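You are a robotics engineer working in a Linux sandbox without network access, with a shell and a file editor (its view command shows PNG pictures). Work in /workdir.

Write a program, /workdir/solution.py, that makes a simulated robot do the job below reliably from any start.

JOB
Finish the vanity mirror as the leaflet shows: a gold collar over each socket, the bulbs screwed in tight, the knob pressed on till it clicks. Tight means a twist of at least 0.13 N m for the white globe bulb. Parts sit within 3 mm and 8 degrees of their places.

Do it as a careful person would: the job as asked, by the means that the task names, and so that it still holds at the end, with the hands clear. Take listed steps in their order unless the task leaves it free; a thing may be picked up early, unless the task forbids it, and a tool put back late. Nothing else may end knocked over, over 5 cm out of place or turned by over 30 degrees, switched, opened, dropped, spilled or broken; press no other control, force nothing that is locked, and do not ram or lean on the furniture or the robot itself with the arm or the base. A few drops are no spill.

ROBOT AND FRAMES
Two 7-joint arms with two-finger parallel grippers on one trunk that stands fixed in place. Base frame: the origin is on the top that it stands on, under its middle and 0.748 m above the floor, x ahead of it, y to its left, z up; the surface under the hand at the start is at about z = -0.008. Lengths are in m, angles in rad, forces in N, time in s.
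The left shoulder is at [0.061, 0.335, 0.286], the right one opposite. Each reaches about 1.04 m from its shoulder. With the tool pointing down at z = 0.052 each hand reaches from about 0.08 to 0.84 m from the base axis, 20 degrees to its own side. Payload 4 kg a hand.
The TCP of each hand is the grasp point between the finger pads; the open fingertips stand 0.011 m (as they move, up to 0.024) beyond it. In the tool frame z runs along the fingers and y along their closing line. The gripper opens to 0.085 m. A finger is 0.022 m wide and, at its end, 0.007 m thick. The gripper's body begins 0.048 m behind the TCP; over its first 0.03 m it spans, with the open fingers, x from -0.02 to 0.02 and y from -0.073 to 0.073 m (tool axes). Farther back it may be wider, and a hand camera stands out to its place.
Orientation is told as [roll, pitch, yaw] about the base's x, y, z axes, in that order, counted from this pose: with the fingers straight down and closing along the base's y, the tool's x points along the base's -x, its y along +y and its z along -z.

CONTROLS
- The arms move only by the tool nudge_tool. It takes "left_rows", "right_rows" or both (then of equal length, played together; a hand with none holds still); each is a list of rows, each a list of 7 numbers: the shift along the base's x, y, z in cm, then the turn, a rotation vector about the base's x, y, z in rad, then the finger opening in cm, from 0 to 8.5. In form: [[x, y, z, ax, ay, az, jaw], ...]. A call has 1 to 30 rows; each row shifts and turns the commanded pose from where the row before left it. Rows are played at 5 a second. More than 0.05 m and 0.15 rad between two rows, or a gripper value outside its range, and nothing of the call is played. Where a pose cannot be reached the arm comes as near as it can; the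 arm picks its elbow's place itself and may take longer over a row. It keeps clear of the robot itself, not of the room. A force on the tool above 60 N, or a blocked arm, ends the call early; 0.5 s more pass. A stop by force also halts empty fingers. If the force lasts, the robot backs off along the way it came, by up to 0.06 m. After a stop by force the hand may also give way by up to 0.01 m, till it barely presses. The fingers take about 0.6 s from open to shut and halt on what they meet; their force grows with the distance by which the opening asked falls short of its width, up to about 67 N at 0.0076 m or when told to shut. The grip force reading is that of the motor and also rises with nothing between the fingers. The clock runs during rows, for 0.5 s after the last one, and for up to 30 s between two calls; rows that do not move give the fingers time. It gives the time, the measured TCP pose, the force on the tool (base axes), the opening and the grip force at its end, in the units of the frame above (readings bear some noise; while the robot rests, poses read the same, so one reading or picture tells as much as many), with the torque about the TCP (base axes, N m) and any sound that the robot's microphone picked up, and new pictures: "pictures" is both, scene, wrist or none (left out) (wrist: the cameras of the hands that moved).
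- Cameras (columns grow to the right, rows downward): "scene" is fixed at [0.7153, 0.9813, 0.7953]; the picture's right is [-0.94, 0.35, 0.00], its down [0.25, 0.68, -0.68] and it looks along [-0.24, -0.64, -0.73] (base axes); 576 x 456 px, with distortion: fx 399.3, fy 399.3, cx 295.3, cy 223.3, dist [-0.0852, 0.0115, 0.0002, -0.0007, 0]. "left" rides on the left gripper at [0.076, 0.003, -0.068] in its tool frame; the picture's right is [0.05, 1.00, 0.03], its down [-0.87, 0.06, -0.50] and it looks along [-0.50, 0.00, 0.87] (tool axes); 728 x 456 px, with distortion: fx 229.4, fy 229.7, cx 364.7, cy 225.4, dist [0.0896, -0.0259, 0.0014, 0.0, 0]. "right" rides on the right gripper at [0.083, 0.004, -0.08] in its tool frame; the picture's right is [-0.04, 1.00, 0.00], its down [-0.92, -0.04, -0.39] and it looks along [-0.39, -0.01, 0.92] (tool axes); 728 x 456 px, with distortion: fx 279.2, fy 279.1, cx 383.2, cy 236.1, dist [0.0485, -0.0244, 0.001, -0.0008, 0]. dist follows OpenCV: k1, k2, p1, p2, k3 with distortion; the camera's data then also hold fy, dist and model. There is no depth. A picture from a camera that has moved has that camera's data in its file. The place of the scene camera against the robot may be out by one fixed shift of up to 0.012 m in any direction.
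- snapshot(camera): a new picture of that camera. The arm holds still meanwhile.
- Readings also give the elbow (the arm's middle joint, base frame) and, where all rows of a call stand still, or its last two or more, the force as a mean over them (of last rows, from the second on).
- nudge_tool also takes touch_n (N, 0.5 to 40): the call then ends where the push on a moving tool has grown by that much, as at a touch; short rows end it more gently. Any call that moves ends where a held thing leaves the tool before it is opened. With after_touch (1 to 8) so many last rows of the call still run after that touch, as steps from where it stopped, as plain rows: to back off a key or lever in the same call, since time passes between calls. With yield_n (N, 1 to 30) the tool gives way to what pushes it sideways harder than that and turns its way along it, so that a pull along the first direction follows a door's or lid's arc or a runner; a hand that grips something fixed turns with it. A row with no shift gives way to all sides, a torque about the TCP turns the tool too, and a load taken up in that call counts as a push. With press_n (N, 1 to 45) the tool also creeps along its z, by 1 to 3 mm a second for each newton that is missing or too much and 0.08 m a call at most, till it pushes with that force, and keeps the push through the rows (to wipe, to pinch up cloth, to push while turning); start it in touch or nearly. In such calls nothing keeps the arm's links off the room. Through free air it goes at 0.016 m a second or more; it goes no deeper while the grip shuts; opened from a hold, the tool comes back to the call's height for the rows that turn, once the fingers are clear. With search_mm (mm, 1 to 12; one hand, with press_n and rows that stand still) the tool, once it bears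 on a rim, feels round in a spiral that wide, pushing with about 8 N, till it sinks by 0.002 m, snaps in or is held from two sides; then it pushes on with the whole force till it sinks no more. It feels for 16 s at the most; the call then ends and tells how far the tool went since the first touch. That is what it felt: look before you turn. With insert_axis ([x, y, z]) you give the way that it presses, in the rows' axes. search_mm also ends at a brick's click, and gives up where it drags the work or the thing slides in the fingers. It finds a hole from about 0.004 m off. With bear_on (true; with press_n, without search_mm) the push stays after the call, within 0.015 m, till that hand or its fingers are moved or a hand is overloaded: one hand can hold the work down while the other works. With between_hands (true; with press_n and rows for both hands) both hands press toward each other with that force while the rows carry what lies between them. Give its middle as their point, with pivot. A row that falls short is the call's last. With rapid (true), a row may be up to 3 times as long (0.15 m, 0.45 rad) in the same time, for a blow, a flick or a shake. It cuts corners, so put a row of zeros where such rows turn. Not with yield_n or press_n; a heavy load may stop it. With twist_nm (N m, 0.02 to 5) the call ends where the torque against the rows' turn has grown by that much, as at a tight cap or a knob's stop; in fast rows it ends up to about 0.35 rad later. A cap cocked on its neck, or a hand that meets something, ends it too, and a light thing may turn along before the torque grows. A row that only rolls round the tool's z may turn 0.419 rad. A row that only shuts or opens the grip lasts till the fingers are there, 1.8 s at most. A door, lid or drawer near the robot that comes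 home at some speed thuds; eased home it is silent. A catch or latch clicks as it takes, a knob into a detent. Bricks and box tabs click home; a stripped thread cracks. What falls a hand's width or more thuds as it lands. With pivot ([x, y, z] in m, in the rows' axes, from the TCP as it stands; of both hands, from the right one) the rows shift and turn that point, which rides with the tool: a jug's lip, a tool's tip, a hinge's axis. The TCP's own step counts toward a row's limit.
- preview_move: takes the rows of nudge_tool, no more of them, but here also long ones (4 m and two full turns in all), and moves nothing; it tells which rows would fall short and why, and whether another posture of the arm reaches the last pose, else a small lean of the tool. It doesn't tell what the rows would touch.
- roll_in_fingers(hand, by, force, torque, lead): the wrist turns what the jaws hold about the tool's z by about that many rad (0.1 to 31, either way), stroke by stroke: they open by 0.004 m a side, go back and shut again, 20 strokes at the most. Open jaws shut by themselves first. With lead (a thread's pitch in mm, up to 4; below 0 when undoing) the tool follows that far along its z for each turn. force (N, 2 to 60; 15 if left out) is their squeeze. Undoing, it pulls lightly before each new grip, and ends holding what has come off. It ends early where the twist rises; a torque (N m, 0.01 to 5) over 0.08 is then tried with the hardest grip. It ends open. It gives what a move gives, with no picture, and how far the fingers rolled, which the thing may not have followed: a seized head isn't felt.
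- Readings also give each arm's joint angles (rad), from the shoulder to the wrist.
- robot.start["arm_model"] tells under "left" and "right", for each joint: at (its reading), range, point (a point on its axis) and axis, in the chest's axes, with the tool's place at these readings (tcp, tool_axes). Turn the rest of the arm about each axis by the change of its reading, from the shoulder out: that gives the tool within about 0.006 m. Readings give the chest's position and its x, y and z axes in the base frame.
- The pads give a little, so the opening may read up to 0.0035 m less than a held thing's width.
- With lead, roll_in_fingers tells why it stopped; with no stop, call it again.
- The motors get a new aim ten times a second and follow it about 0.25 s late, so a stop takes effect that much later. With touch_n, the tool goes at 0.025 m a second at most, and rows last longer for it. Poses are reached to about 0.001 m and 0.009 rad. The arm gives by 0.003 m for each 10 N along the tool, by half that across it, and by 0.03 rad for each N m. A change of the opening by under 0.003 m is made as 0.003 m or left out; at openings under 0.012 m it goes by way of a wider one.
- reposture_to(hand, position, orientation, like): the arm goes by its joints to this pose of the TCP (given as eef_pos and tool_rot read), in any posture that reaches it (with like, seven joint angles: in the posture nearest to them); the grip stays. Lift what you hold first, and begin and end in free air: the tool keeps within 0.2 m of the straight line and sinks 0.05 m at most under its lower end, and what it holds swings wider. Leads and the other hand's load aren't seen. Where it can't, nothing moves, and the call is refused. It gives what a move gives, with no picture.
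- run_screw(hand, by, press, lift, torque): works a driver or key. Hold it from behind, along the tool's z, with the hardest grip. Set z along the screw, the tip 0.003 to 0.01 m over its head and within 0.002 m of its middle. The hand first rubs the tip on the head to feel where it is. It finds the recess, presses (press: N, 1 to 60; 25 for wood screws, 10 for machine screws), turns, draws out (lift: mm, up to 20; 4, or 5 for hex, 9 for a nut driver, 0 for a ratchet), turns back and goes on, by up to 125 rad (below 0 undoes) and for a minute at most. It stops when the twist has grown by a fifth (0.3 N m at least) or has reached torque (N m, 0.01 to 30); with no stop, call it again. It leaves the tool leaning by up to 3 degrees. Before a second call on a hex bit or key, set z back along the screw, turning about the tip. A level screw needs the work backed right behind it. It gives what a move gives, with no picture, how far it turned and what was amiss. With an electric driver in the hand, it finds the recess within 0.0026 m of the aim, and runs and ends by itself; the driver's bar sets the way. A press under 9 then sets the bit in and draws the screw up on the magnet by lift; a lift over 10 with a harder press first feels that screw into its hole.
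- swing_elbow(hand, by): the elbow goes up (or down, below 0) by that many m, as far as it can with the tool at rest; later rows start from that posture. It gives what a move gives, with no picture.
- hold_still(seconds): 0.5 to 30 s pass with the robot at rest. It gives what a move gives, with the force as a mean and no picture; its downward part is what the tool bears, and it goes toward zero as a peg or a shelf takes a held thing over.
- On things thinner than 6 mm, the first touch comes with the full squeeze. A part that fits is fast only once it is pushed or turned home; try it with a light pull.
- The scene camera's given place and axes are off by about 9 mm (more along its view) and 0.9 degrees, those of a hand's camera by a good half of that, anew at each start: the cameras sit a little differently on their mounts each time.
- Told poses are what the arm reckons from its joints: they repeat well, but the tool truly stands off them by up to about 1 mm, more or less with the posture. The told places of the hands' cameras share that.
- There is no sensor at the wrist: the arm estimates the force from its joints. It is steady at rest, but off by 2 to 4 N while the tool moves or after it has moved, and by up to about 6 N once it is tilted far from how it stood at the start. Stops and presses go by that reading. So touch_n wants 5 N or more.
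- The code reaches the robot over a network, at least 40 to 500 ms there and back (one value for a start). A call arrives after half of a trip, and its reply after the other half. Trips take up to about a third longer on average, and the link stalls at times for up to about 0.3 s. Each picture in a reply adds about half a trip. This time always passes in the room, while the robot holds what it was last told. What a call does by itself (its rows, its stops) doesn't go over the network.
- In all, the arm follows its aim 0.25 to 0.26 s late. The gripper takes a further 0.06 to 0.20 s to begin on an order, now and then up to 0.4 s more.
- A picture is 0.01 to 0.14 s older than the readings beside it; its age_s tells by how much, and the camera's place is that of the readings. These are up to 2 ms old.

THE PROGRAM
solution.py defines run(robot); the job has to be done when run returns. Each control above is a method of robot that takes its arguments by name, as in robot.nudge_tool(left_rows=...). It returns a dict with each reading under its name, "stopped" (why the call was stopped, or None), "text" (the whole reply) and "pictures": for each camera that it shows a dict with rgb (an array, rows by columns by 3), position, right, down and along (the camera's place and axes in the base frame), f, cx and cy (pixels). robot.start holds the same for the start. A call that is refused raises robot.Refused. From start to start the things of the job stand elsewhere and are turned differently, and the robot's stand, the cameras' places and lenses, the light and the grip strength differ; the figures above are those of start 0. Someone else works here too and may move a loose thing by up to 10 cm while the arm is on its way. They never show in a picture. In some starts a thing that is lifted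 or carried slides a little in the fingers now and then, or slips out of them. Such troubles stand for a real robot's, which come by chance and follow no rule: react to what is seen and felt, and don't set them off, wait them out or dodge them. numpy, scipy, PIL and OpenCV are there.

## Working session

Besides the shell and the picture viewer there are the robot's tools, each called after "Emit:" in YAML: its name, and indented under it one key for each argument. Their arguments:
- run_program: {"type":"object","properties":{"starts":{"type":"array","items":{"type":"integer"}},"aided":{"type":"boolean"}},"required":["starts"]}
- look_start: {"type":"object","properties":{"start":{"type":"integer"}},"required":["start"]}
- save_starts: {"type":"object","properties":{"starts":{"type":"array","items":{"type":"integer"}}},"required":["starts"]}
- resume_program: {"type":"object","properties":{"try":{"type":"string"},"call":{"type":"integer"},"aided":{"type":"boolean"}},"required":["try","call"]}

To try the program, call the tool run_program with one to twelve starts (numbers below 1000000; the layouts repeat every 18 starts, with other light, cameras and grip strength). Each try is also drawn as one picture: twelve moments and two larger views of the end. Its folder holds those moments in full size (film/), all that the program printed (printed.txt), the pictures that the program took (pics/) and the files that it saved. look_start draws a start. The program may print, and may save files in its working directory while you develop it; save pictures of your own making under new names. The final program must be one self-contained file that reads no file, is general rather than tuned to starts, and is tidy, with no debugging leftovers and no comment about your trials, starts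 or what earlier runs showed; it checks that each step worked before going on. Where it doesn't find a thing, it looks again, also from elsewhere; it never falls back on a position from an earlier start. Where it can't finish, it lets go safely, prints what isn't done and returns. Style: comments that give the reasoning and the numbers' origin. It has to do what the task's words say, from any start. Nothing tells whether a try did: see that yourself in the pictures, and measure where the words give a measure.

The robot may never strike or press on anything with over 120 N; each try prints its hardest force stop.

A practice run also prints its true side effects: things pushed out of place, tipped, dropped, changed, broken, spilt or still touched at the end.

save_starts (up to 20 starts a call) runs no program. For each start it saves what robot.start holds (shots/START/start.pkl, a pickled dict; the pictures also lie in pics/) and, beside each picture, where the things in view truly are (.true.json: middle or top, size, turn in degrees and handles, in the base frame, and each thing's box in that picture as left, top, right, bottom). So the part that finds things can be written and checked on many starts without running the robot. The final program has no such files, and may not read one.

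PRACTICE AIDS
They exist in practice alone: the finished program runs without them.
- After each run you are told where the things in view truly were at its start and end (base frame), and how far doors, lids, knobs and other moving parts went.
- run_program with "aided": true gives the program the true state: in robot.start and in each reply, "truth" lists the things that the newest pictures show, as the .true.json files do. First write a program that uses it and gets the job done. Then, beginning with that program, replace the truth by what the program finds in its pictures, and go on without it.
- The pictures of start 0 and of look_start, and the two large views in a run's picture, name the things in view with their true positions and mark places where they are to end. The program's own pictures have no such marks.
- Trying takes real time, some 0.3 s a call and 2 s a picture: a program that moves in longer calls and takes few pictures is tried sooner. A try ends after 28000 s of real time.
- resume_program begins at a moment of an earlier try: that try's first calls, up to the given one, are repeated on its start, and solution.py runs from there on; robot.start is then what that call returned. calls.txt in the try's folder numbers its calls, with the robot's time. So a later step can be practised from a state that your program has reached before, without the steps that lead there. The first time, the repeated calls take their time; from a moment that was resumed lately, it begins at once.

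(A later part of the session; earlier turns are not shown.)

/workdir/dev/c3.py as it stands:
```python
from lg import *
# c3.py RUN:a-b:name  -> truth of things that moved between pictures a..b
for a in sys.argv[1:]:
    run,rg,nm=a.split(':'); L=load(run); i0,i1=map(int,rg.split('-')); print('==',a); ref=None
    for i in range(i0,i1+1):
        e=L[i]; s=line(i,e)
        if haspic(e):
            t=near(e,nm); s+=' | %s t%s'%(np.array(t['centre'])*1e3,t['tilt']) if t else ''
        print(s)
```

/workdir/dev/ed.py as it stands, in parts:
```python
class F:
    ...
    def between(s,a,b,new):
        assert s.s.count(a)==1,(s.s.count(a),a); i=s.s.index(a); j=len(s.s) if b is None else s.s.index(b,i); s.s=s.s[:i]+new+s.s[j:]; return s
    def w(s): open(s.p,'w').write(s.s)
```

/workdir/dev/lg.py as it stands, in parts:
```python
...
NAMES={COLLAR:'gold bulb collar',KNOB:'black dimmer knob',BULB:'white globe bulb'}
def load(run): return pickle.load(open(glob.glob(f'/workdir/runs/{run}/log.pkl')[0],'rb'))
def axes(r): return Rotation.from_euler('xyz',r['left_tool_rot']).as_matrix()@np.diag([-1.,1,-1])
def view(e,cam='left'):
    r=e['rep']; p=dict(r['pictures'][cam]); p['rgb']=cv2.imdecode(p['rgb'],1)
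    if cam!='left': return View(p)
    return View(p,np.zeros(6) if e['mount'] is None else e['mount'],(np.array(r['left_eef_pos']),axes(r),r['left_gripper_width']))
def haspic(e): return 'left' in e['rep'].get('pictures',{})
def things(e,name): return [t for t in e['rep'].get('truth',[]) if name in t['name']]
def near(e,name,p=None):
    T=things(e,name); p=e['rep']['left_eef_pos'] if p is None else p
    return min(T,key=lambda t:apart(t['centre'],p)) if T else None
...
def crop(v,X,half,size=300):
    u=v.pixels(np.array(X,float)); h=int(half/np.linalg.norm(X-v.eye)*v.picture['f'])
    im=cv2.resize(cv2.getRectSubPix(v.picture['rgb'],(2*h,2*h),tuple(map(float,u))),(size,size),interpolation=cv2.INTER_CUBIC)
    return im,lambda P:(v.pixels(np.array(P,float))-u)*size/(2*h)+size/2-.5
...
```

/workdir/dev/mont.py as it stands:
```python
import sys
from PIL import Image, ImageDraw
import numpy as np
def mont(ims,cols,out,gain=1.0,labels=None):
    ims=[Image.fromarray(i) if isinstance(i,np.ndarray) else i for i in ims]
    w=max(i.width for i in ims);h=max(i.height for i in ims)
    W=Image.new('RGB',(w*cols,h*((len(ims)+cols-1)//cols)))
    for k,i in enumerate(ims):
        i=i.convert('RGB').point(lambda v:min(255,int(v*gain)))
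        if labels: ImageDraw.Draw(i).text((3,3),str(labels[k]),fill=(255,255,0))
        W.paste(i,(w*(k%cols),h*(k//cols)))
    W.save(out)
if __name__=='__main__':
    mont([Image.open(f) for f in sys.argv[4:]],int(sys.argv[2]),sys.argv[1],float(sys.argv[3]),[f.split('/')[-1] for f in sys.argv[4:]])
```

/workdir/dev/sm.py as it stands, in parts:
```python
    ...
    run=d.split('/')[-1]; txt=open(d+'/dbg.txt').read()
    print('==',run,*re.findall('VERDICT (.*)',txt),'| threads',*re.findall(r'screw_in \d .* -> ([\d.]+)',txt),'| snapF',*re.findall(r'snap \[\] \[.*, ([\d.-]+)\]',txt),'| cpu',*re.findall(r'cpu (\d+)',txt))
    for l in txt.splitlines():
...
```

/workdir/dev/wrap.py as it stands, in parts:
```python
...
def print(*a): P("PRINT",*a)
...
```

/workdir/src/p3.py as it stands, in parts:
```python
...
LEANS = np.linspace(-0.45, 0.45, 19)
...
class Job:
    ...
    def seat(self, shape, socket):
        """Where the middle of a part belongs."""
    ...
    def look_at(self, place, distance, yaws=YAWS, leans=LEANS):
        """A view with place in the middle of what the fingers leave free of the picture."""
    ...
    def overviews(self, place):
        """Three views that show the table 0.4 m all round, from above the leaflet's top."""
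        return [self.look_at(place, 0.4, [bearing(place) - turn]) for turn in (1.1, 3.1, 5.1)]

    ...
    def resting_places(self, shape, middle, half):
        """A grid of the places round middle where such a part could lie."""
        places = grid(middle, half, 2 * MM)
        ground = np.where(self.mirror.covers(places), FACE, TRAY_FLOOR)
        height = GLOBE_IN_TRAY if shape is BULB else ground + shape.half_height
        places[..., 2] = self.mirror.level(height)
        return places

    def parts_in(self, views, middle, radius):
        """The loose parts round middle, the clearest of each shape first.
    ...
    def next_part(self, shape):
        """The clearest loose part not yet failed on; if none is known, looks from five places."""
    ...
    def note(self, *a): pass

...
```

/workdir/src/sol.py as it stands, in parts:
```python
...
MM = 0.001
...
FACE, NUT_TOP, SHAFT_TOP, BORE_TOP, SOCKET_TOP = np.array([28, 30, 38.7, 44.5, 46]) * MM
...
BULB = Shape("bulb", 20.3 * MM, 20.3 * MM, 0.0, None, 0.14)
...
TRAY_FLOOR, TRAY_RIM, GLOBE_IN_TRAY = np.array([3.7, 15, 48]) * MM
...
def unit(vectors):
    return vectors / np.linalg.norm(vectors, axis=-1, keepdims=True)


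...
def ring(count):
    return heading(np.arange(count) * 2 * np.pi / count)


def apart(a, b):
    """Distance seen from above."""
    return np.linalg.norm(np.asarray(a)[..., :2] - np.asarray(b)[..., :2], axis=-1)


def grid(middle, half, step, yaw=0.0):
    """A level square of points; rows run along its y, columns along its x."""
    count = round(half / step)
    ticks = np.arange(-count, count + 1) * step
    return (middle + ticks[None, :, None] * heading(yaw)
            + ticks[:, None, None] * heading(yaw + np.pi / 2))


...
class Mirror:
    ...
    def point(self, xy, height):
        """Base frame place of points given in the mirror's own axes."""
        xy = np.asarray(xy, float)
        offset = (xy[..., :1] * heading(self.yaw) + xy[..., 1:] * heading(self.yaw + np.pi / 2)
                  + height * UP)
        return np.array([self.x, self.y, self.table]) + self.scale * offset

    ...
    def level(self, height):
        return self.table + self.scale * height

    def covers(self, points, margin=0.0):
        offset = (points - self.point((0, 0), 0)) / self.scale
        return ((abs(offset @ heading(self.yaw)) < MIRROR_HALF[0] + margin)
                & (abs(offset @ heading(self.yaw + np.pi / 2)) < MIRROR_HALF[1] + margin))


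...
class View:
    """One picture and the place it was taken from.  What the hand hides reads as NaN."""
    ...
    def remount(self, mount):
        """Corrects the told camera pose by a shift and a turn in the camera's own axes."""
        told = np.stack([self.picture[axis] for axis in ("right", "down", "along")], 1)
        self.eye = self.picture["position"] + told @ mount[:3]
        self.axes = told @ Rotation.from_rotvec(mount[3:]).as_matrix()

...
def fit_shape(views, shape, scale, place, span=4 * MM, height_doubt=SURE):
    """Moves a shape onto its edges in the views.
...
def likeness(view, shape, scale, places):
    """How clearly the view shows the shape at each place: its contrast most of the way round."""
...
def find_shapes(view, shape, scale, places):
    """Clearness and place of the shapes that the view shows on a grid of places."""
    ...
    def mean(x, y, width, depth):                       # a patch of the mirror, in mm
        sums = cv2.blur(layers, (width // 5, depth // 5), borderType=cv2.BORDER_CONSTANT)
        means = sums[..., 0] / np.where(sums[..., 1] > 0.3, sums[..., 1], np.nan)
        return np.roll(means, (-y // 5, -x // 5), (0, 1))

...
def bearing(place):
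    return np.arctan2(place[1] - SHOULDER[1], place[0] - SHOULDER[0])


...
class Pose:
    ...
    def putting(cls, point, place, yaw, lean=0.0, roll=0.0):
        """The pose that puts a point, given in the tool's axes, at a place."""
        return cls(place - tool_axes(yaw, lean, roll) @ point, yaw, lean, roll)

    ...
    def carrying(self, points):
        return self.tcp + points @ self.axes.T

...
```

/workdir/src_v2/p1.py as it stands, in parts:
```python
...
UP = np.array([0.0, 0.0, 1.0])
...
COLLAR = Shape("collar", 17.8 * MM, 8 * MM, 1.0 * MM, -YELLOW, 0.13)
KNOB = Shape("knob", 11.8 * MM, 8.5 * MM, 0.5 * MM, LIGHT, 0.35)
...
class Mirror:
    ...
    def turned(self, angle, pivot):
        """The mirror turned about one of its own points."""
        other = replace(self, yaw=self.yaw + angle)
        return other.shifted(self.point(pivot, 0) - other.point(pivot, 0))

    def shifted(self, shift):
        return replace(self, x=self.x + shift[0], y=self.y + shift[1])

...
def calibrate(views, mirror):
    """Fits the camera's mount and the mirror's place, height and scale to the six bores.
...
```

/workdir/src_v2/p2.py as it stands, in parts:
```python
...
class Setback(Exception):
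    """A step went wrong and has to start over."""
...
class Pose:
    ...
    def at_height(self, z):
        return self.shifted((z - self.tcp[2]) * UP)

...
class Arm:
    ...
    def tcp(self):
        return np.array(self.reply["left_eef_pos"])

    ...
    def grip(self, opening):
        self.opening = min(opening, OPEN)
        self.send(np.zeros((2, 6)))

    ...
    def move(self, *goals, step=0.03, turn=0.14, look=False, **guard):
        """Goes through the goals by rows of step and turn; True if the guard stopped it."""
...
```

View /workdir/v/f1.png

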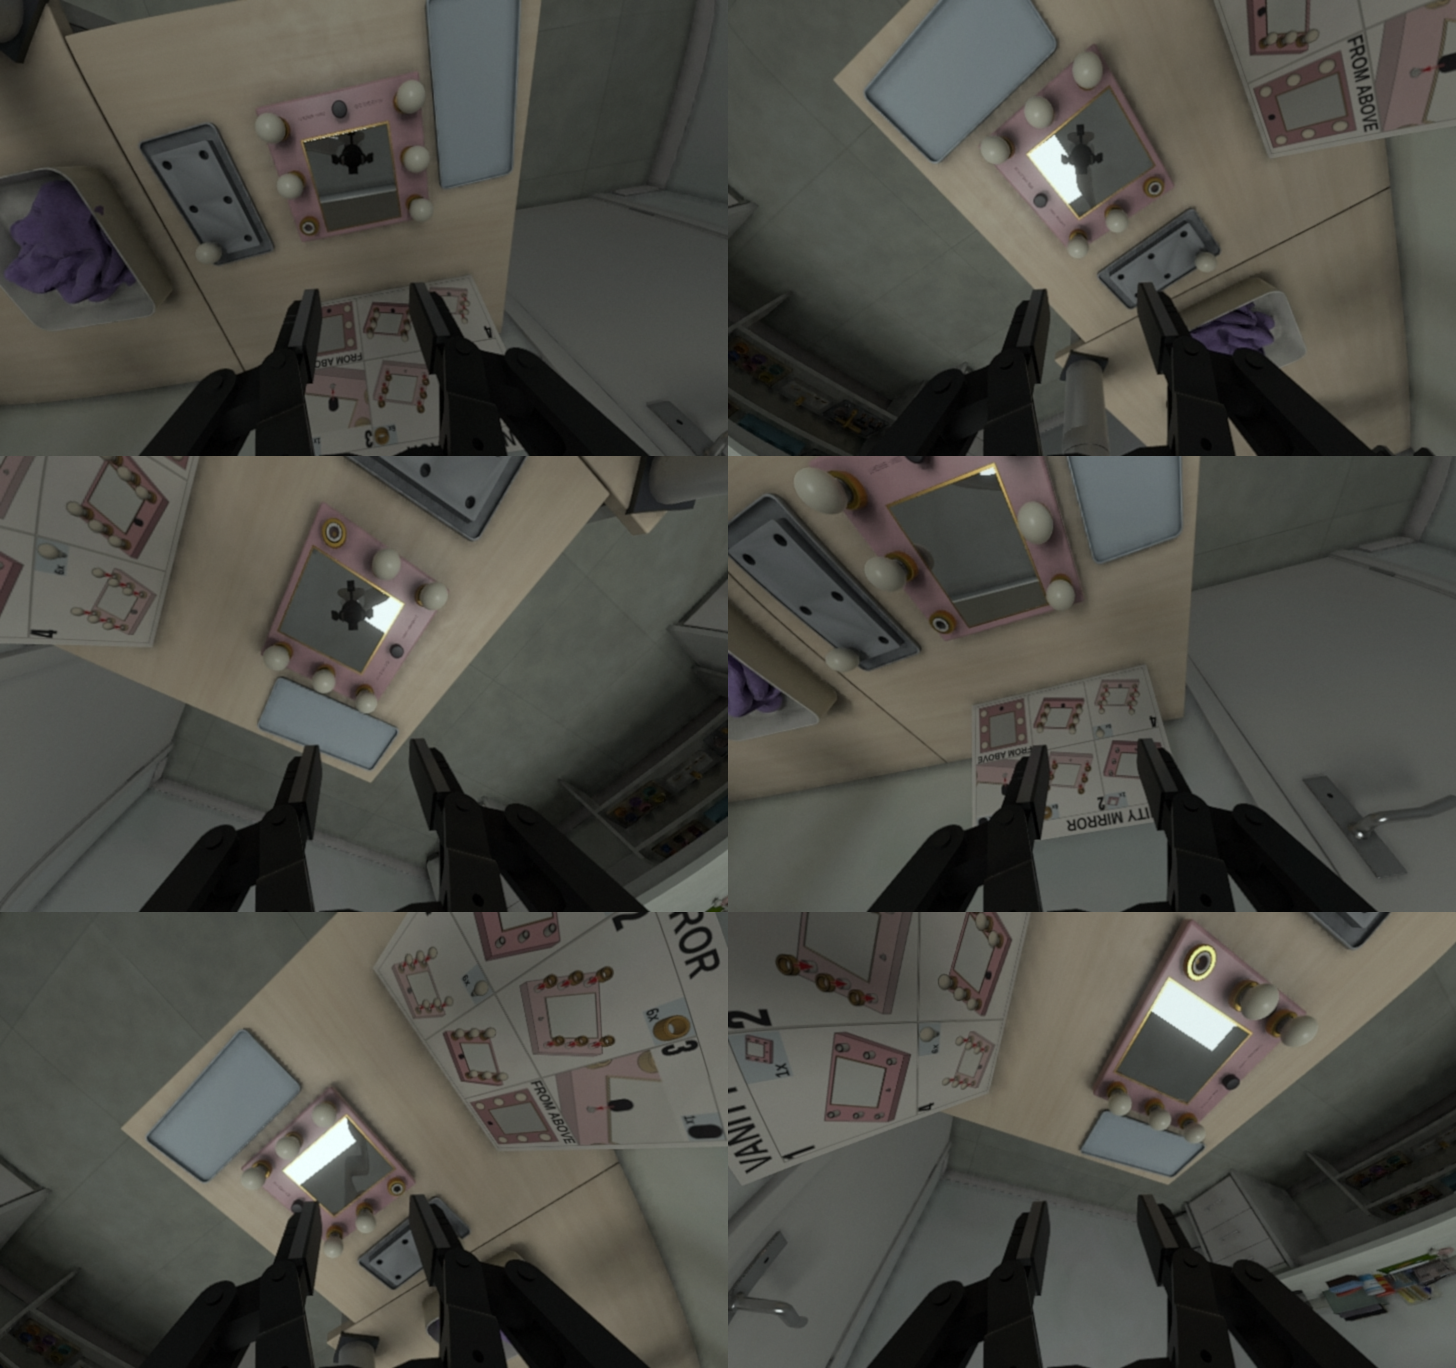

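```bash
cd /workdir/dev; cat > f2.py <<'E'
from lg import *
# collect survey triples
S=[]
for d in sorted(glob.glob('/workdir/runs/0[12][2-8]*')):
    run=d.split('/')[-1]
    if run[:3] not in('015','016','017','018','022'): continue
    L=load(run); P=[i for i,e in enumerate(L) if haspic(e)]
    I=[i for i in P if 'measure_mirror' in L[i]['stack']][-9:]; nxt=L[I[-1]+1]
    for i in I[:3]: L[i]['mount']=nxt['mount']; L[i]['mirror']=nxt['mirror']
    G=[I[:3]]; J=[i for i in P if 'survey' in L[i]['stack']]; G+=[J[k:k+3] for k in range(0,len(J)-2,3)]
    for g in G: S.append((run,g,[L[i] for i in g]))
    if run=='022_start133': print([(t['name'],t['centre'],t['size'],t['yaw']) for t in L[399]['rep']['truth'] if 'bulb' not in t['name']])
pickle.dump(S,open('surveys.pkl','wb')); print(len(S))
E
python3 f2.py
cat > f3.py <<'E'
from lg import *
S=pickle.load(open('surveys.pkl','rb')); R={s:[] for s in NAMES}
for run,g,E in S:
    m=Mirror(*E[0]['mirror']); V=[view(e) for e in E]
    if apart(np.mean([v.eye for v in V],0),m.point((0,0),0))>.12: continue
    for sh,nm in NAMES.items():
        T={tuple(t['centre']):t for e in E for t in things(e,nm) if 'tray' not in t['name']}
        for c,t in T.items():
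            c=np.array(c)
            if m.covers(c) or t['tilt']>10: continue
            c[2]=m.level(GLOBE_IN_TRAY if sh is BULB else TRAY_FLOOR+sh.half_height)
            sc=[];shs=[]
            for v in V:
                G=grid(c,4*MM,2*MM); s=likeness(v,sh,m.scale,G)
                if np.isnan(s).all(): sc.append(np.nan);shs.append(np.nan);continue
                p=G[np.unravel_index(np.nanargmax(s),s.shape)]; sc.append(np.nanmax(s)); shs.append(fit_shape([v],sh,m.scale,p)[1])
            R[sh].append(sc+shs+[apart(c,m.point((0,0),0))])
np.set_printoptions(precision=2)
for sh,r in R.items():
    r=np.array(r); sc=-np.sort(-np.nan_to_num(r[:,:3],nan=-9),1); s=-np.sort(-np.nan_to_num(r[:,3:6],nan=-9),1)
    print(sh.name,len(r),'covering',np.bincount(np.isfinite(r[:,:3]).sum(1)),'dist',r[:,6].max())
    q=[0,1,3,10,50]
    print('  best',np.percentile(sc[sc[:,0]>-9,0],q),'2nd',np.percentile(sc[sc[:,1]>-9,1],q),'share best',np.percentile(s[s[:,0]>-9,0],q),'2nd',np.percentile(s[s[:,1]>-9,1],q))
E
python3 f3.py
```

```text
Traceback (most recent call last):
  File "/workdir/dev/f2.py", line 12, in <module>
    if run=='022_start133': print([(t['name'],t['centre'],t['size'],t['yaw']) for t in L[399]['rep']['truth'] if 'bulb' not in t['name']])
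                                                          ~^^^^^^^^
KeyError: 'size'
Traceback (most recent call last):
  File "/workdir/dev/f3.py", line 2, in <module>
    S=pickle.load(open('surveys.pkl','rb')); R={s:[] for s in NAMES}
                  ~~~~^^^^^^^^^^^^^^^^^^^^
FileNotFoundError: [Errno 2] No such file or directory: 'surveys.pkl'
```

```bash
cd /workdir/dev; sed -i "s/(t\['name'\],t\['centre'\],t\['size'\],t\['yaw'\])/(t['name'],t.get('centre'),t.get('size'),t.get('yaw'))/" f2.py; python3 f2.py; python3 f3.py
```

```text
[('pink vanity mirror', [0.554, 0.494, 0.012], [0.244, 0.226, 0.043], -126.0), ('black dimmer knob', [0.484, 0.544, 0.027], [0.023, 0.023, 0.016], -126.0), ('purple pyjama t-shirt', [0.297, 0.067, 0.021], None, None), ('white laundry basket', [0.286, 0.052, 0.023], [0.274, 0.237, 0.064], -38.0)]
173
collar 321 covering [  0   9 155 157] dist 0.31132712972491533
  best [0.28 0.31 0.33 0.36 0.45] 2nd [-0.    0.2   0.24  0.28  0.37] share best [0.67 0.73 0.77 0.83 0.94] 2nd [0.04 0.56 0.63 0.73 0.85]
knob 68 covering [ 0 13 24 31] dist 0.30037953491619035
  best [0.47 0.49 0.64 0.77 0.93] 2nd [0.4  0.42 0.44 0.49 0.74] share best [0.73 0.76 0.88 0.98 1.  ] 2nd [0.67 0.68 0.69 0.76 1.  ]
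bulb 587 covering [  0  87 281 219] dist 0.3348243500698499
  best [0.16 0.17 0.19 0.24 0.32] 2nd [0.03 0.1  0.12 0.18 0.27] share best [0.42 0.56 0.6  0.65 0.81] 2nd [0.23 0.35 0.42 0.54 0.73]
```

```bash
cd /workdir/dev; cat > f4.py <<'E'
from lg import *
S=pickle.load(open('surveys.pkl','rb')); R=[]
part=int(sys.argv[1])
for run,g,E in S[part::2]:
    m=Mirror(*E[0]['mirror']); V=[view(e) for e in E]
    j=Job.__new__(Job); j.mirror=m; mid=m.point((0,0),0)
    for sh,nm in NAMES.items():
        T=list({tuple(t['centre']):t for e in E for t in things(e,nm) if 'tray' not in t['name']}.values())
        G=j.resting_places(sh,mid,.46)
        for k,v in enumerate(V):
            for cl,p in find_shapes(v,sh,m.scale,G):
                t=min(T,key=lambda t:apart(t['centre'],p)) if T else None
                sc=[np.nanmax(s) if np.isfinite(s[2,2]) else np.nan for s in (likeness(w,sh,m.scale,grid(p,4*MM,2*MM)) for w in V)]
                fs=[fit_shape([w],sh,m.scale,p) if np.isfinite(s) else (p,np.nan) for w,s in zip(V,sc)]
                R.append(dict(run=run,g=g,sh=sh.name,k=k,cl=cl,p=p,d=apart(t['centre'],p) if t else 9,tilt=t['tilt'] if t else 0,sc=sc,share=[f[1] for f in fs],mv=[apart(f[0],p) for f in fs],r=apart(p,mid),on=bool(m.covers(p,.02))))
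pickle.dump(R,open(f'cand{part}.pkl','wb'))
E
(OMP_NUM_THREADS=1 python3 f4.py 0 & OMP_NUM_THREADS=1 python3 f4.py 1; wait) 2>&1 | tail -5
cat > f5.py <<'E'
from lg import *
np.set_printoptions(precision=2)
R=sum((pickle.load(open(f'cand{i}.pkl','rb')) for i in (0,1)),[])
for nm in('collar','knob','bulb'):
  for lab,sel in(('true',lambda r:r['d']<.008 and r['tilt']<10 and not r['on']),('false',lambda r:r['d']>.035)):
    X=[r for r in R if r['sh']==nm and sel(r)]
    o=np.array([[r['sc'][k],r['share'][k]] for r in X if r['r']<.46 for k in range(3) if k!=r['k'] and np.isfinite(r['sc'][k])]).reshape(-1,2)
    q=[0,1,3,10,50] if lab=='true' else [50,90,97,99,100]
    print(nm,lab,len(X),'in circle',sum(r['r']<.46 for r in X),'alone',sum(r['r']<.46 and np.isfinite(r['sc']).sum()<2 for r in X),len(o),*([np.percentile(o[:,0],q),np.percentile(o[:,1],q),np.percentile(o[:,0]*(.5+o[:,1]),q)] if len(o) else []))
E
python3 f5.py
```

```text
collar true 772 in circle 772 alone 10 1198 [0.15 0.18 0.2  0.25 0.41] [0.44 0.5  0.6  0.71 0.85] [0.17 0.22 0.26 0.32 0.55]
collar false 0 in circle 0 alone 0 0
knob true 150 in circle 150 alone 21 217 [-0.03  0.24  0.43  0.51  0.83] [0.62 0.65 0.67 0.91 1.  ] [-0.03  0.3   0.62  0.75  1.21]
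knob false 2 in circle 1 alone 0 1 [0. 0. 0. 0. 0.] [0. 0. 0. 0. 0.] [0. 0. 0. 0. 0.]
bulb true 1185 in circle 1185 alone 117 1630 [0.01 0.11 0.13 0.18 0.29] [0.   0.44 0.48 0.56 0.75] [0.01 0.12 0.14 0.21 0.37]
bulb false 803 in circle 799 alone 0 1591 [0.21 0.32 0.38 0.41 0.44] [0.92 1.   1.   1.   1.  ] [0.27 0.47 0.55 0.59 0.65]
```

```bash
cd /workdir/dev; cat > f6.py <<'E'
from lg import *
import collections
np.set_printoptions(precision=2)
R=sum((pickle.load(open(f'cand{i}.pkl','rb')) for i in (0,1)),[])
S={(r,tuple(g)):E for r,g,E in pickle.load(open('surveys.pkl','rb'))}
C=collections.Counter()
for r in R:
    if r['sh']=='bulb' and r['d']>.035:
        E=S[r['run'],tuple(r['g'])]; T=[t for e in E for t in e['rep']['truth'] if t['name'] in NAMES.values()]
        t=min(T,key=lambda t:apart(t['centre'],r['p'])); key=(t['name'] if apart(t['centre'],r['p'])<.04 else 'other',r['on'])
        C[key]+=1
        if key[0]=='other': print(r['run'],r['g'],r['p'],round(r['r'],2),r['on'],np.array(r['sc']),np.array(r['share']))
print(C)
E
python3 f6.py | tail -30; python3 d3.py 022_start13
```

```text
022_start133 [1, 2, 3] [1.01 0.13 0.04] 0.58 False [nan nan nan] [nan nan nan]
022_start133 [398, 399, 400] [0.92 0.03 0.04] 0.59 False [ nan 0.36  nan] [ nan 0.67  nan]
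017_start115 [1, 2, 3] [1.01 0.13 0.04] 0.58 False [0.48  nan  nan] [0.77  nan  nan]
022_start133 [328, 329, 330] [1.   0.13 0.04] 0.58 False [0.33  nan  nan] [0.62  nan  nan]
Counter({('gold bulb collar', True): 796, ('other', False): 4, ('gold bulb collar', False): 3})
022_start130 d0.0 [6, 1, 5] frame 1.00
022_start131 d0.0 [6, 1, 6] frame 1.00
022_start132 d0.0 [6, 1, 6] frame 1.00
022_start133 d0.0 [6, 1, 4] frame 1.00 [50 room -0.4 true 10.0]
```

```bash
cd /workdir; cp -r src src_v3; cd dev; cat ed.py; cat > ed4.py <<'E'
from ed import *
F('p1.py').r('None, 0.14)','None, 0.11)').r('if share > 0.5 and clearness > 1.3 * shape.contrast:','if share > 0.45 and clearness > 1.2 * shape.contrast:').w()
F('p3.py').between('    def parts_in(','    def next_part(','''    def parts_in(self, views, middle, half):
        """The loose parts round middle, the clearest of each shape first.

        Of several views, two have to agree, and half of those that cover the place.  That rules
        out the leaflet's drawings and the hand's reflection, which seem to lie elsewhere in each.
        """
        scale, parts = self.mirror.scale, {shape: [] for shape in self.loose}
        taken = [self.seat(*part) for part in self.seated]
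        for shape in parts:
            places = self.resting_places(shape, middle, half)
            sightings = [find_shapes(view, shape, scale, places) for view in views]
            for _, place in sorted(sum(sightings, []), key=lambda pair: -pair[0]):
                votes = sum(any(apart(place, other) < shape.radius / 2 for _, other in found)
                            for found in sightings)
                covering = sum(np.isfinite(likeness(view, shape, scale, place[None])[0])
                               for view in views)
                if (votes >= max(min(2, len(views)), covering / 2)
                        and apart(place, self.mirror.point((0, 0), 0)) < WORK_AREA
                        and all(apart(place, other) > shape.radius + 9 * MM for other in taken)):
                    parts[shape].append(place)
                    taken.append(place)
        return parts

''').r('PRESS = 24\n','PRESS = 24\nWORK_AREA = 0.45\n').r('face, 0.46)','face, WORK_AREA)').r('middle + offset, 0.46)','middle, WORK_AREA)').w()
E
python3 ed4.py; cd ..; ./mk.sh dev; cd dev; cat > f7.py <<'E'
from lg import *
S=pickle.load(open('surveys.pkl','rb')); n=0;miss=0
for run,g,E in S[int(sys.argv[1])::2]:
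    m=Mirror(*E[0]['mirror']); V=[view(e) for e in E]
    j=Job.__new__(Job); j.mirror=m; j.turned=np.zeros(6); j.loose={COLLAR:[],KNOB:[],BULB:[]}; mid=m.point((0,0),0)
    j.seated={(COLLAR,s) for s in range(6)}|{(KNOB,None)} if g[0]>9 else set()
    parts=j.parts_in(V,mid,.45); s=''
    for sh,nm in NAMES.items():
        T=list({tuple(t['centre']):t for e in E for t in things(e,nm) if 'tray' not in t['name']}.values())
        for p in parts[sh]:
            if not T or min(apart(t['centre'],p) for t in T)>.02: s+=f' FALSE {sh.name} {p*1e3} on={m.covers(p)}'
        for t in T:
            c=np.array(t['centre'])
            if m.covers(c) or t['tilt']>10: continue
            c[2]=m.level(GLOBE_IN_TRAY if sh is BULB else TRAY_FLOOR+sh.half_height)
            if sum(np.isfinite(likeness(v,sh,m.scale,c[None])[0]) for v in V)<2: continue
            n+=1
            if not any(apart(p,c)<.008 for p in parts[sh]): miss+=1; s+=f' miss {sh.name}'
    if s: print(run,g[0],s)
print(n,miss)
E
(OMP_NUM_THREADS=1 python3 f7.py 0 > /tmp/a & OMP_NUM_THREADS=1 python3 f7.py 1 >/tmp/b; wait); cat /tmp/a /tmp/b | cut -c1-170 | tail -60
```

```text
class F:
    def __init__(s,p): s.p='/workdir/src/'+p; s.s=open(s.p).read()
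    def r(s,a,b):
        assert s.s.count(a)==1,(s.s.count(a),a); s.s=s.s.replace(a,b); return s
    def between(s,a,b,new):
        assert s.s.count(a)==1,(s.s.count(a),a); i=s.s.index(a); j=len(s.s) if b is None else s.s.index(b,i); s.s=s.s[:i]+new+s.s[j:]; return s
    def w(s): open(s.p,'w').write(s.s)
1218 src/sol.py
017_start115 162  miss bulb
017_start119 35  miss collar
017_start120 1  miss bulb miss bulb
429 4
016_start114 441  miss bulb
018_start117 12  miss bulb
410 2
```

```bash
cd /workdir/dev; cat > f8.py <<'E'
from lg import *
S=pickle.load(open('surveys.pkl','rb'))
for turns in([1.1,3.1,5.1],np.linspace(.8,5.4,5),np.linspace(.8,5.4,6)):
  out=[]
  for run,g,E in [s for s in S if s[1][0]==1][::6]:
    m=Mirror(*E[0]['mirror']); v=view(E[0]); tcp,ax,w=v.hand; cam=(v.eye-tcp)@ax; R=ax.T@v.axes; mid=m.point((0,0),FACE)
    P=np.array([r*ring(72)+m.point((0,0),GLOBE_IN_TRAY) for r in(.25,.3,.335,.38,.43)]); n=0
    for t in turns:
        p=Pose.putting(cam+.4*unit(np.array([-.15,0,1])),mid,bearing(mid)-t); A=p.axes@R
        u=View({**v.picture,'position':p.carrying(cam),'right':A[:,0],'down':A[:,1],'along':A[:,2]},np.zeros(6),(p.tcp,p.axes,w))
        n=n+np.isfinite(likeness(u,BULB,1.,P))
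    out.append((n>=2).mean(1))
  print(len(turns),np.round(np.min(out,0)*100),np.round(np.mean(out,0)*100))
E
python3 f8.py
```

```text
3 [79. 58. 57. 44. 26.] [94. 70. 59. 53. 41.]
5 [100.  96.  93.  89.  68.] [100.  98.  95.  91.  82.]
6 [100. 100. 100.  97.  93.] [100. 100. 100.  99.  97.]
```

```bash
cd /workdir/dev; python3 c3.py "022_start129:10-14:bulb collar" "022_start129:56-60:bulb collar"; grep -E "^(9[0-9]|1[0-6][0-9]) " ../runs/022_start126/dbg.txt | grep -E "tighten|screw_in|turn_in" | cut -c1-60,170-260 | tail -8
```

```text
== 022_start129:10-14:bulb collar
10 travel [689.1 658.2 124.5] y-1.218 F[ 2.1 -0.9  1.1] T0.15 w85.1 g0   | [708. 643.   5.] t0
11 travel [676.2 705.7  51.6] y-1.400 F[-0.2  1.2 -0.7] T0.07 w40.9 g0   | [676. 707.   5.] t0
12 pick [675.8 704.8  43.3] y-1.400 F[ 1.8 -0.3  0.4] T-0.07 w40.9 g0 STOP 
13 travel [582.9 464.3 339.4] y-0.808 F[ 1.2  1.8 -1.1] T0.11 w40.9 g0   | [647. 665.   5.] t0
14 travel [553.1 481.1 338.9] y-2.810 F[ 1.8 -0.4  0.3] T0.03 w40.9 g0   | [647. 665.   5.] t0
== 022_start129:56-60:bulb collar
56 travel [672.2 696.  121.3] y-2.972 F[ 1.2  0.8 -1. ] T0.04 w42.2 g0   | [676. 707.   5.] t0
57 travel [726.1 698.3  52.2] y-2.358 F[-2.   1.6 -1.4] T-0.06 w39.3 g0   | [728. 701.   5.] t0
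58 pick [725.9 698.7  46.2] y-2.358 F[ 2.1  1.6 -0.2] T-0.08 w39.6 g0 STOP 
59 travel [582.7 463.5 338.8] y-0.806 F[ 1.4  0.6 -0.4] T0.08 w39.3 g0   | [628. 561.  27.] t0
60 travel [552.8 481.7 339.3] y-2.808 F[ 1.3  0.  -1.3] T0.00 w39.3 g0   | [453. 450.  27.] t0
132    ! ['turn_in'] stopped in row 11 (left hand): the torq
141       tighten 0 -> False t=343
165    ! ['turn_in'] stopped in row 16 (left hand): the torq
```

```bash
cd /workdir/dev; cat > f9.py <<'E'
from lg import *
ims=[]
for d in sorted(glob.glob('/workdir/runs/022*')):
    L=load(d.split('/')[-1]); P=[e for e in L if haspic(e) and things(e,'knob') and things(e,'pink vanity')]
    K=[e for e in P if 'check_seated' in e['stack'] and apart(near(e,'knob')['centre'],e['rep']['left_eef_pos'])<.02]
    print(d[-3:],[(near(e,'knob')['yaw'],near(e,'pink vanity')['yaw']) for e in (P[0],K[0],P[-1])])
    v=view(K[0]); ims.append(crop(v,np.array(near(K[0],'knob')['centre']),.02,150)[0])
print(near(P[-1],'knob'))
mont(ims,10,'/workdir/v/f9.png',2)
E
python3 f9.py
```

```text
124 [(79.0, -136.0), (-34.0, -136.0), (-34.0, -136.0)]
125 [(-20.0, -126.0), (164.0, -126.0), (164.0, -126.0)]
126 [(90.0, -136.0), (-30.0, -136.0), (-29.0, -136.0)]
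127 [(102.0, -126.0), (-18.0, -126.0), (-18.0, -126.0)]
128 [(-62.0, -133.0), (133.0, -132.0), (128.0, -138.0)]
129 [(-157.0, -125.0), (52.0, -125.0), (52.0, -125.0)]
130 [(14.0, -40.0), (-96.0, -40.0), (-97.0, -41.0)]
131 [(-176.0, -136.0), (63.0, -136.0), (62.0, -137.0)]
132 [(-39.0, -132.0), (-154.0, -132.0), (-155.0, -133.0)]
133 [(-5.0, -124.0), (-125.0, -124.0), (-126.0, -125.0)]
{'name': 'black dimmer knob', 'centre': [0.485, 0.545, 0.027], 'size': [0.023, 0.023, 0.016], 'yaw': -126.0, 'tilt': 0, 'foot_top_z': [0.019, 0.035]}
```

View /workdir/v/f9.png

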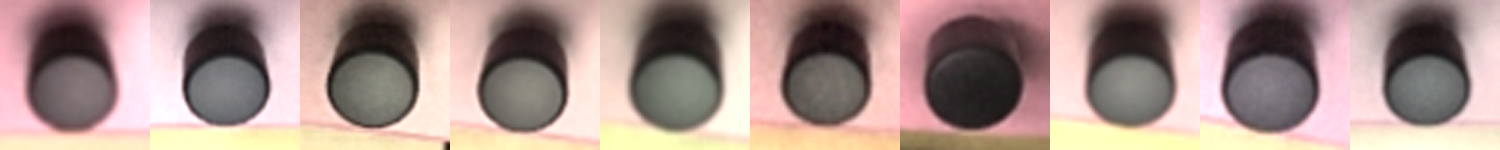

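```bash
cd /workdir/dev; python3 - <<'E'
import pickle,glob,numpy as np
S=[pickle.load(open(f,'rb')) for f in glob.glob('/workdir/shots/*/start.pkl')]
print([k for k in S[0] if 'chest' in k]); k=[k for k in S[0] if 'chest' in k][0]
A=np.array([s[k] for s in S]); print(A.min(0),A.max(0)); print(S[0]['arm_model']['left'].keys() if isinstance(S[0]['arm_model']['left'],dict) else S[0]['arm_model']['left'])
B=np.array([s['arm_model']['left']['joints'][1]['point'] for s in S]); print(B.min(0),B.max(0))
E
cat > ed5.py <<'E'
from ed import *
(F('p1.py').between('"""Finishes the vanity','from dataclasses','''"""Finishes the vanity mirror with the left arm, in the leaflet's order: collars, knob, bulbs.

The hand's camera first calibrates itself on the mirror's six sockets, which also gives the
table's height and the size of the kit.  Each part is then measured from close by, gripped,
lowered onto its seat by touch and checked in a picture.  The knob is pressed till the microphone
hears it click, and each bulb is turned till its twist is well beyond the 0.13 N m asked for.
A step that fails starts over from a new look at the table.

Lengths are in metres, angles in radians.  Sizes are those of the kit at scale 1, measured in
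close-up pictures; all parts of one kit share one scale, which the calibration finds.
"""
''').w())
(F('p2.py').r('OPEN = 0.085\n','''OPEN = 0.085
TOUCH = 6                               # N; the force reading is off by up to 4 N in motion
''')
.r('''    def play(self, poses, look, guard):
''','''    def lower(self, goal):
        """Goes down to goal unless something is in the way; gives how far short it ends.

        The force is only estimated, so a touch counts once it is felt twice at one height.
        """
        short = np.inf
        while self.move(goal, step=3 * MM, touch_n=TOUCH):
            before, short = short, self.tcp[2] - goal.tcp[2]
            if short > before - MM:
                return short
        return 0.0

    def play(self, poses, look, guard):
''').w())
(F('p3.py')
.between('    def overviews(','    # Finding the mirror','''    def overviews(self, place):
        """Six views from above the leaflet's top; each spot within 0.4 m shows in two or more."""
        return [self.look_at(place, 0.4, [bearing(place) - turn])
                for turn in np.linspace(0.8, 5.4, 6)]

''')
.r('''        for turn, lean in ((4.4, 0.45), (4.4, 0), (2.8, 0), (2.8, 0.45), (1.2, 0.45), (1.2, 0)):
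            views.append(self.look_at(face, 0.22, [bearing(face) - turn], LEANS[LEANS >= lean]))
        result = calibrate(views, guess)
''','''        stances = ((4.4, 0.45), (4.4, 0), (2.8, 0), (2.8, 0.45), (1.2, 0.45), (1.2, 0))
        close = [self.look_at(face, 0.22, [bearing(face) - turn], LEANS[LEANS >= lean])
                 for turn, lean in stances]
        result = calibrate(views + close, guess)
''').r('views[:3], face','views, face')
.r('''        self.balked = []                                    # where picking up has failed
''','''        self.tried = []                                     # where the hand has gone for one
''').r('for other in self.balked','for other in self.tried').r('self.balked.append','self.tried.append').r('        self.balked.pop()\n','')
.between('        if arm.move(grasp.at_height(','        arm.grip(width - 8','''        arm.move(grasp.at_height(arm.aim.tcp[2] - 5 * MM))
        short = arm.lower(grasp)
        if short > 3 * MM:
            raise Setback(f"the fingers met something beside the {shape.name}")
        if short:
            arm.move(arm.aim.shifted(MM * UP))          # else they would scrape as they close
''')
.r('''        # Under a collar's seat the fingertips would meet the mirror.
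        beyond = (0.5 if shape is COLLAR else 3) * MM
''','''        # A part may have slid up the fingers, so they go on beyond its seat, as far as they
        # can without meeting the mirror.
        beyond = {COLLAR: 0.5 * MM, KNOB: 3 * MM, BULB: 8 * MM}[shape]
''')
.r('''            arm.move(pose.shifted(offset - beyond * UP), step=1.5 * MM, touch_n=6)
''','''            touched = arm.move(pose.shifted(offset - beyond * UP), step=1.5 * MM, touch_n=TOUCH)
            if shape is BULB and not touched:
                raise Setback("the bulb is not held with its thread down")
''').r('                return short\n','                return\n')
.r('            self.note(share, apart(place, seat))\n','').r('    def note(self, *a): pass\n\n','')
.r('step=1.5 * MM, touch_n=6)','step=1.5 * MM, touch_n=TOUCH)')
.r('        arm.move(pose, step=4 * MM, touch_n=8)\n','''        if arm.lower(pose) > 3 * MM:
            raise Setback("the fingers met something beside the bulb")
''').r('        return self.turned[socket]\n','')
.r('            arm.move(self.origin, step=3 * MM, touch_n=6)\n','            arm.lower(self.origin)\n')
.w())
E
python3 ed5.py
cat >> wrap.py <<'E'

# dev only: what the summary needs
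def _after(name,msg):
    f=getattr(Job,name)
    def g(self,*a):
        r=f(self,*a); P(msg(self,*a)); return r
    setattr(Job,name,g)
_after('feel_in',lambda s,shape,pose,entry:'SHORT %s %.4f'%(shape.name,s.arm.tcp[2]-pose.tcp[2]))
_after('screw_in',lambda s,socket,globe:'THREAD %.2f'%s.turned[socket])
_after('find_mirror',lambda s:'FOUND %s'%''.join(str(len(v)) for v in s.loose.values()))
E
python3 - <<'E'
s=open('/workdir/dev/sm.py').read()
s=s.replace("r'screw_in \\d .* -> ([\\d.]+)'","r'THREAD ([\\d.]+)'").replace("r'(\\d+) +feel_in (\\w).* -> ([\\d.e-]+)'","r'(\\d+) SHORT (\\w)\\w+ ([\\d.e-]+)'").replace("*re.findall('VERDICT (.*)',txt),","*re.findall('(?:VERDICT|FOUND) (.*)',txt),")
open('/workdir/dev/sm.py','w').write(s)
E
cd ..; ./mk.sh dev; cat dev/smoke.py
```

```text
['chest position', 'chest axes']
[-2.000e-04 -2.000e-04  2.856e-01] [2.00e-04 3.00e-04 2.86e-01]
dict_keys(['at', 'range', 'point', 'axis', 'slides', 'tcp', 'tool_axes'])
1235 src/sol.py
# replays a log through the current program until it diverges; catches plain Python errors
from lg import *
import traceback
L=load(sys.argv[1])
class Done(BaseException): pass
class R:
    class Refused(Exception): pass
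    i=0
    def rep(s,i):
        r=dict(L[i]['rep']); r['pictures']={c:{**p,'rgb':cv2.imdecode(p['rgb'],1)} for c,p in r.get('pictures',{}).items()}; r['text']=''; return r
    def nudge_tool(s,**k):
        s.i+=1
        if s.i>=len(L) or k['pictures']!=L[s.i]['args'].get('pictures'): raise Done
        return s.rep(s.i)
r=R(); r.start=r.rep(0)
try: run(r); print('ran to end',r.i)
except Done: print('diverged at',r.i,'of',len(L))Traceback (most recent call last):
  File "<stdin>", line 5, in <module>
KeyError: 'joints'
```

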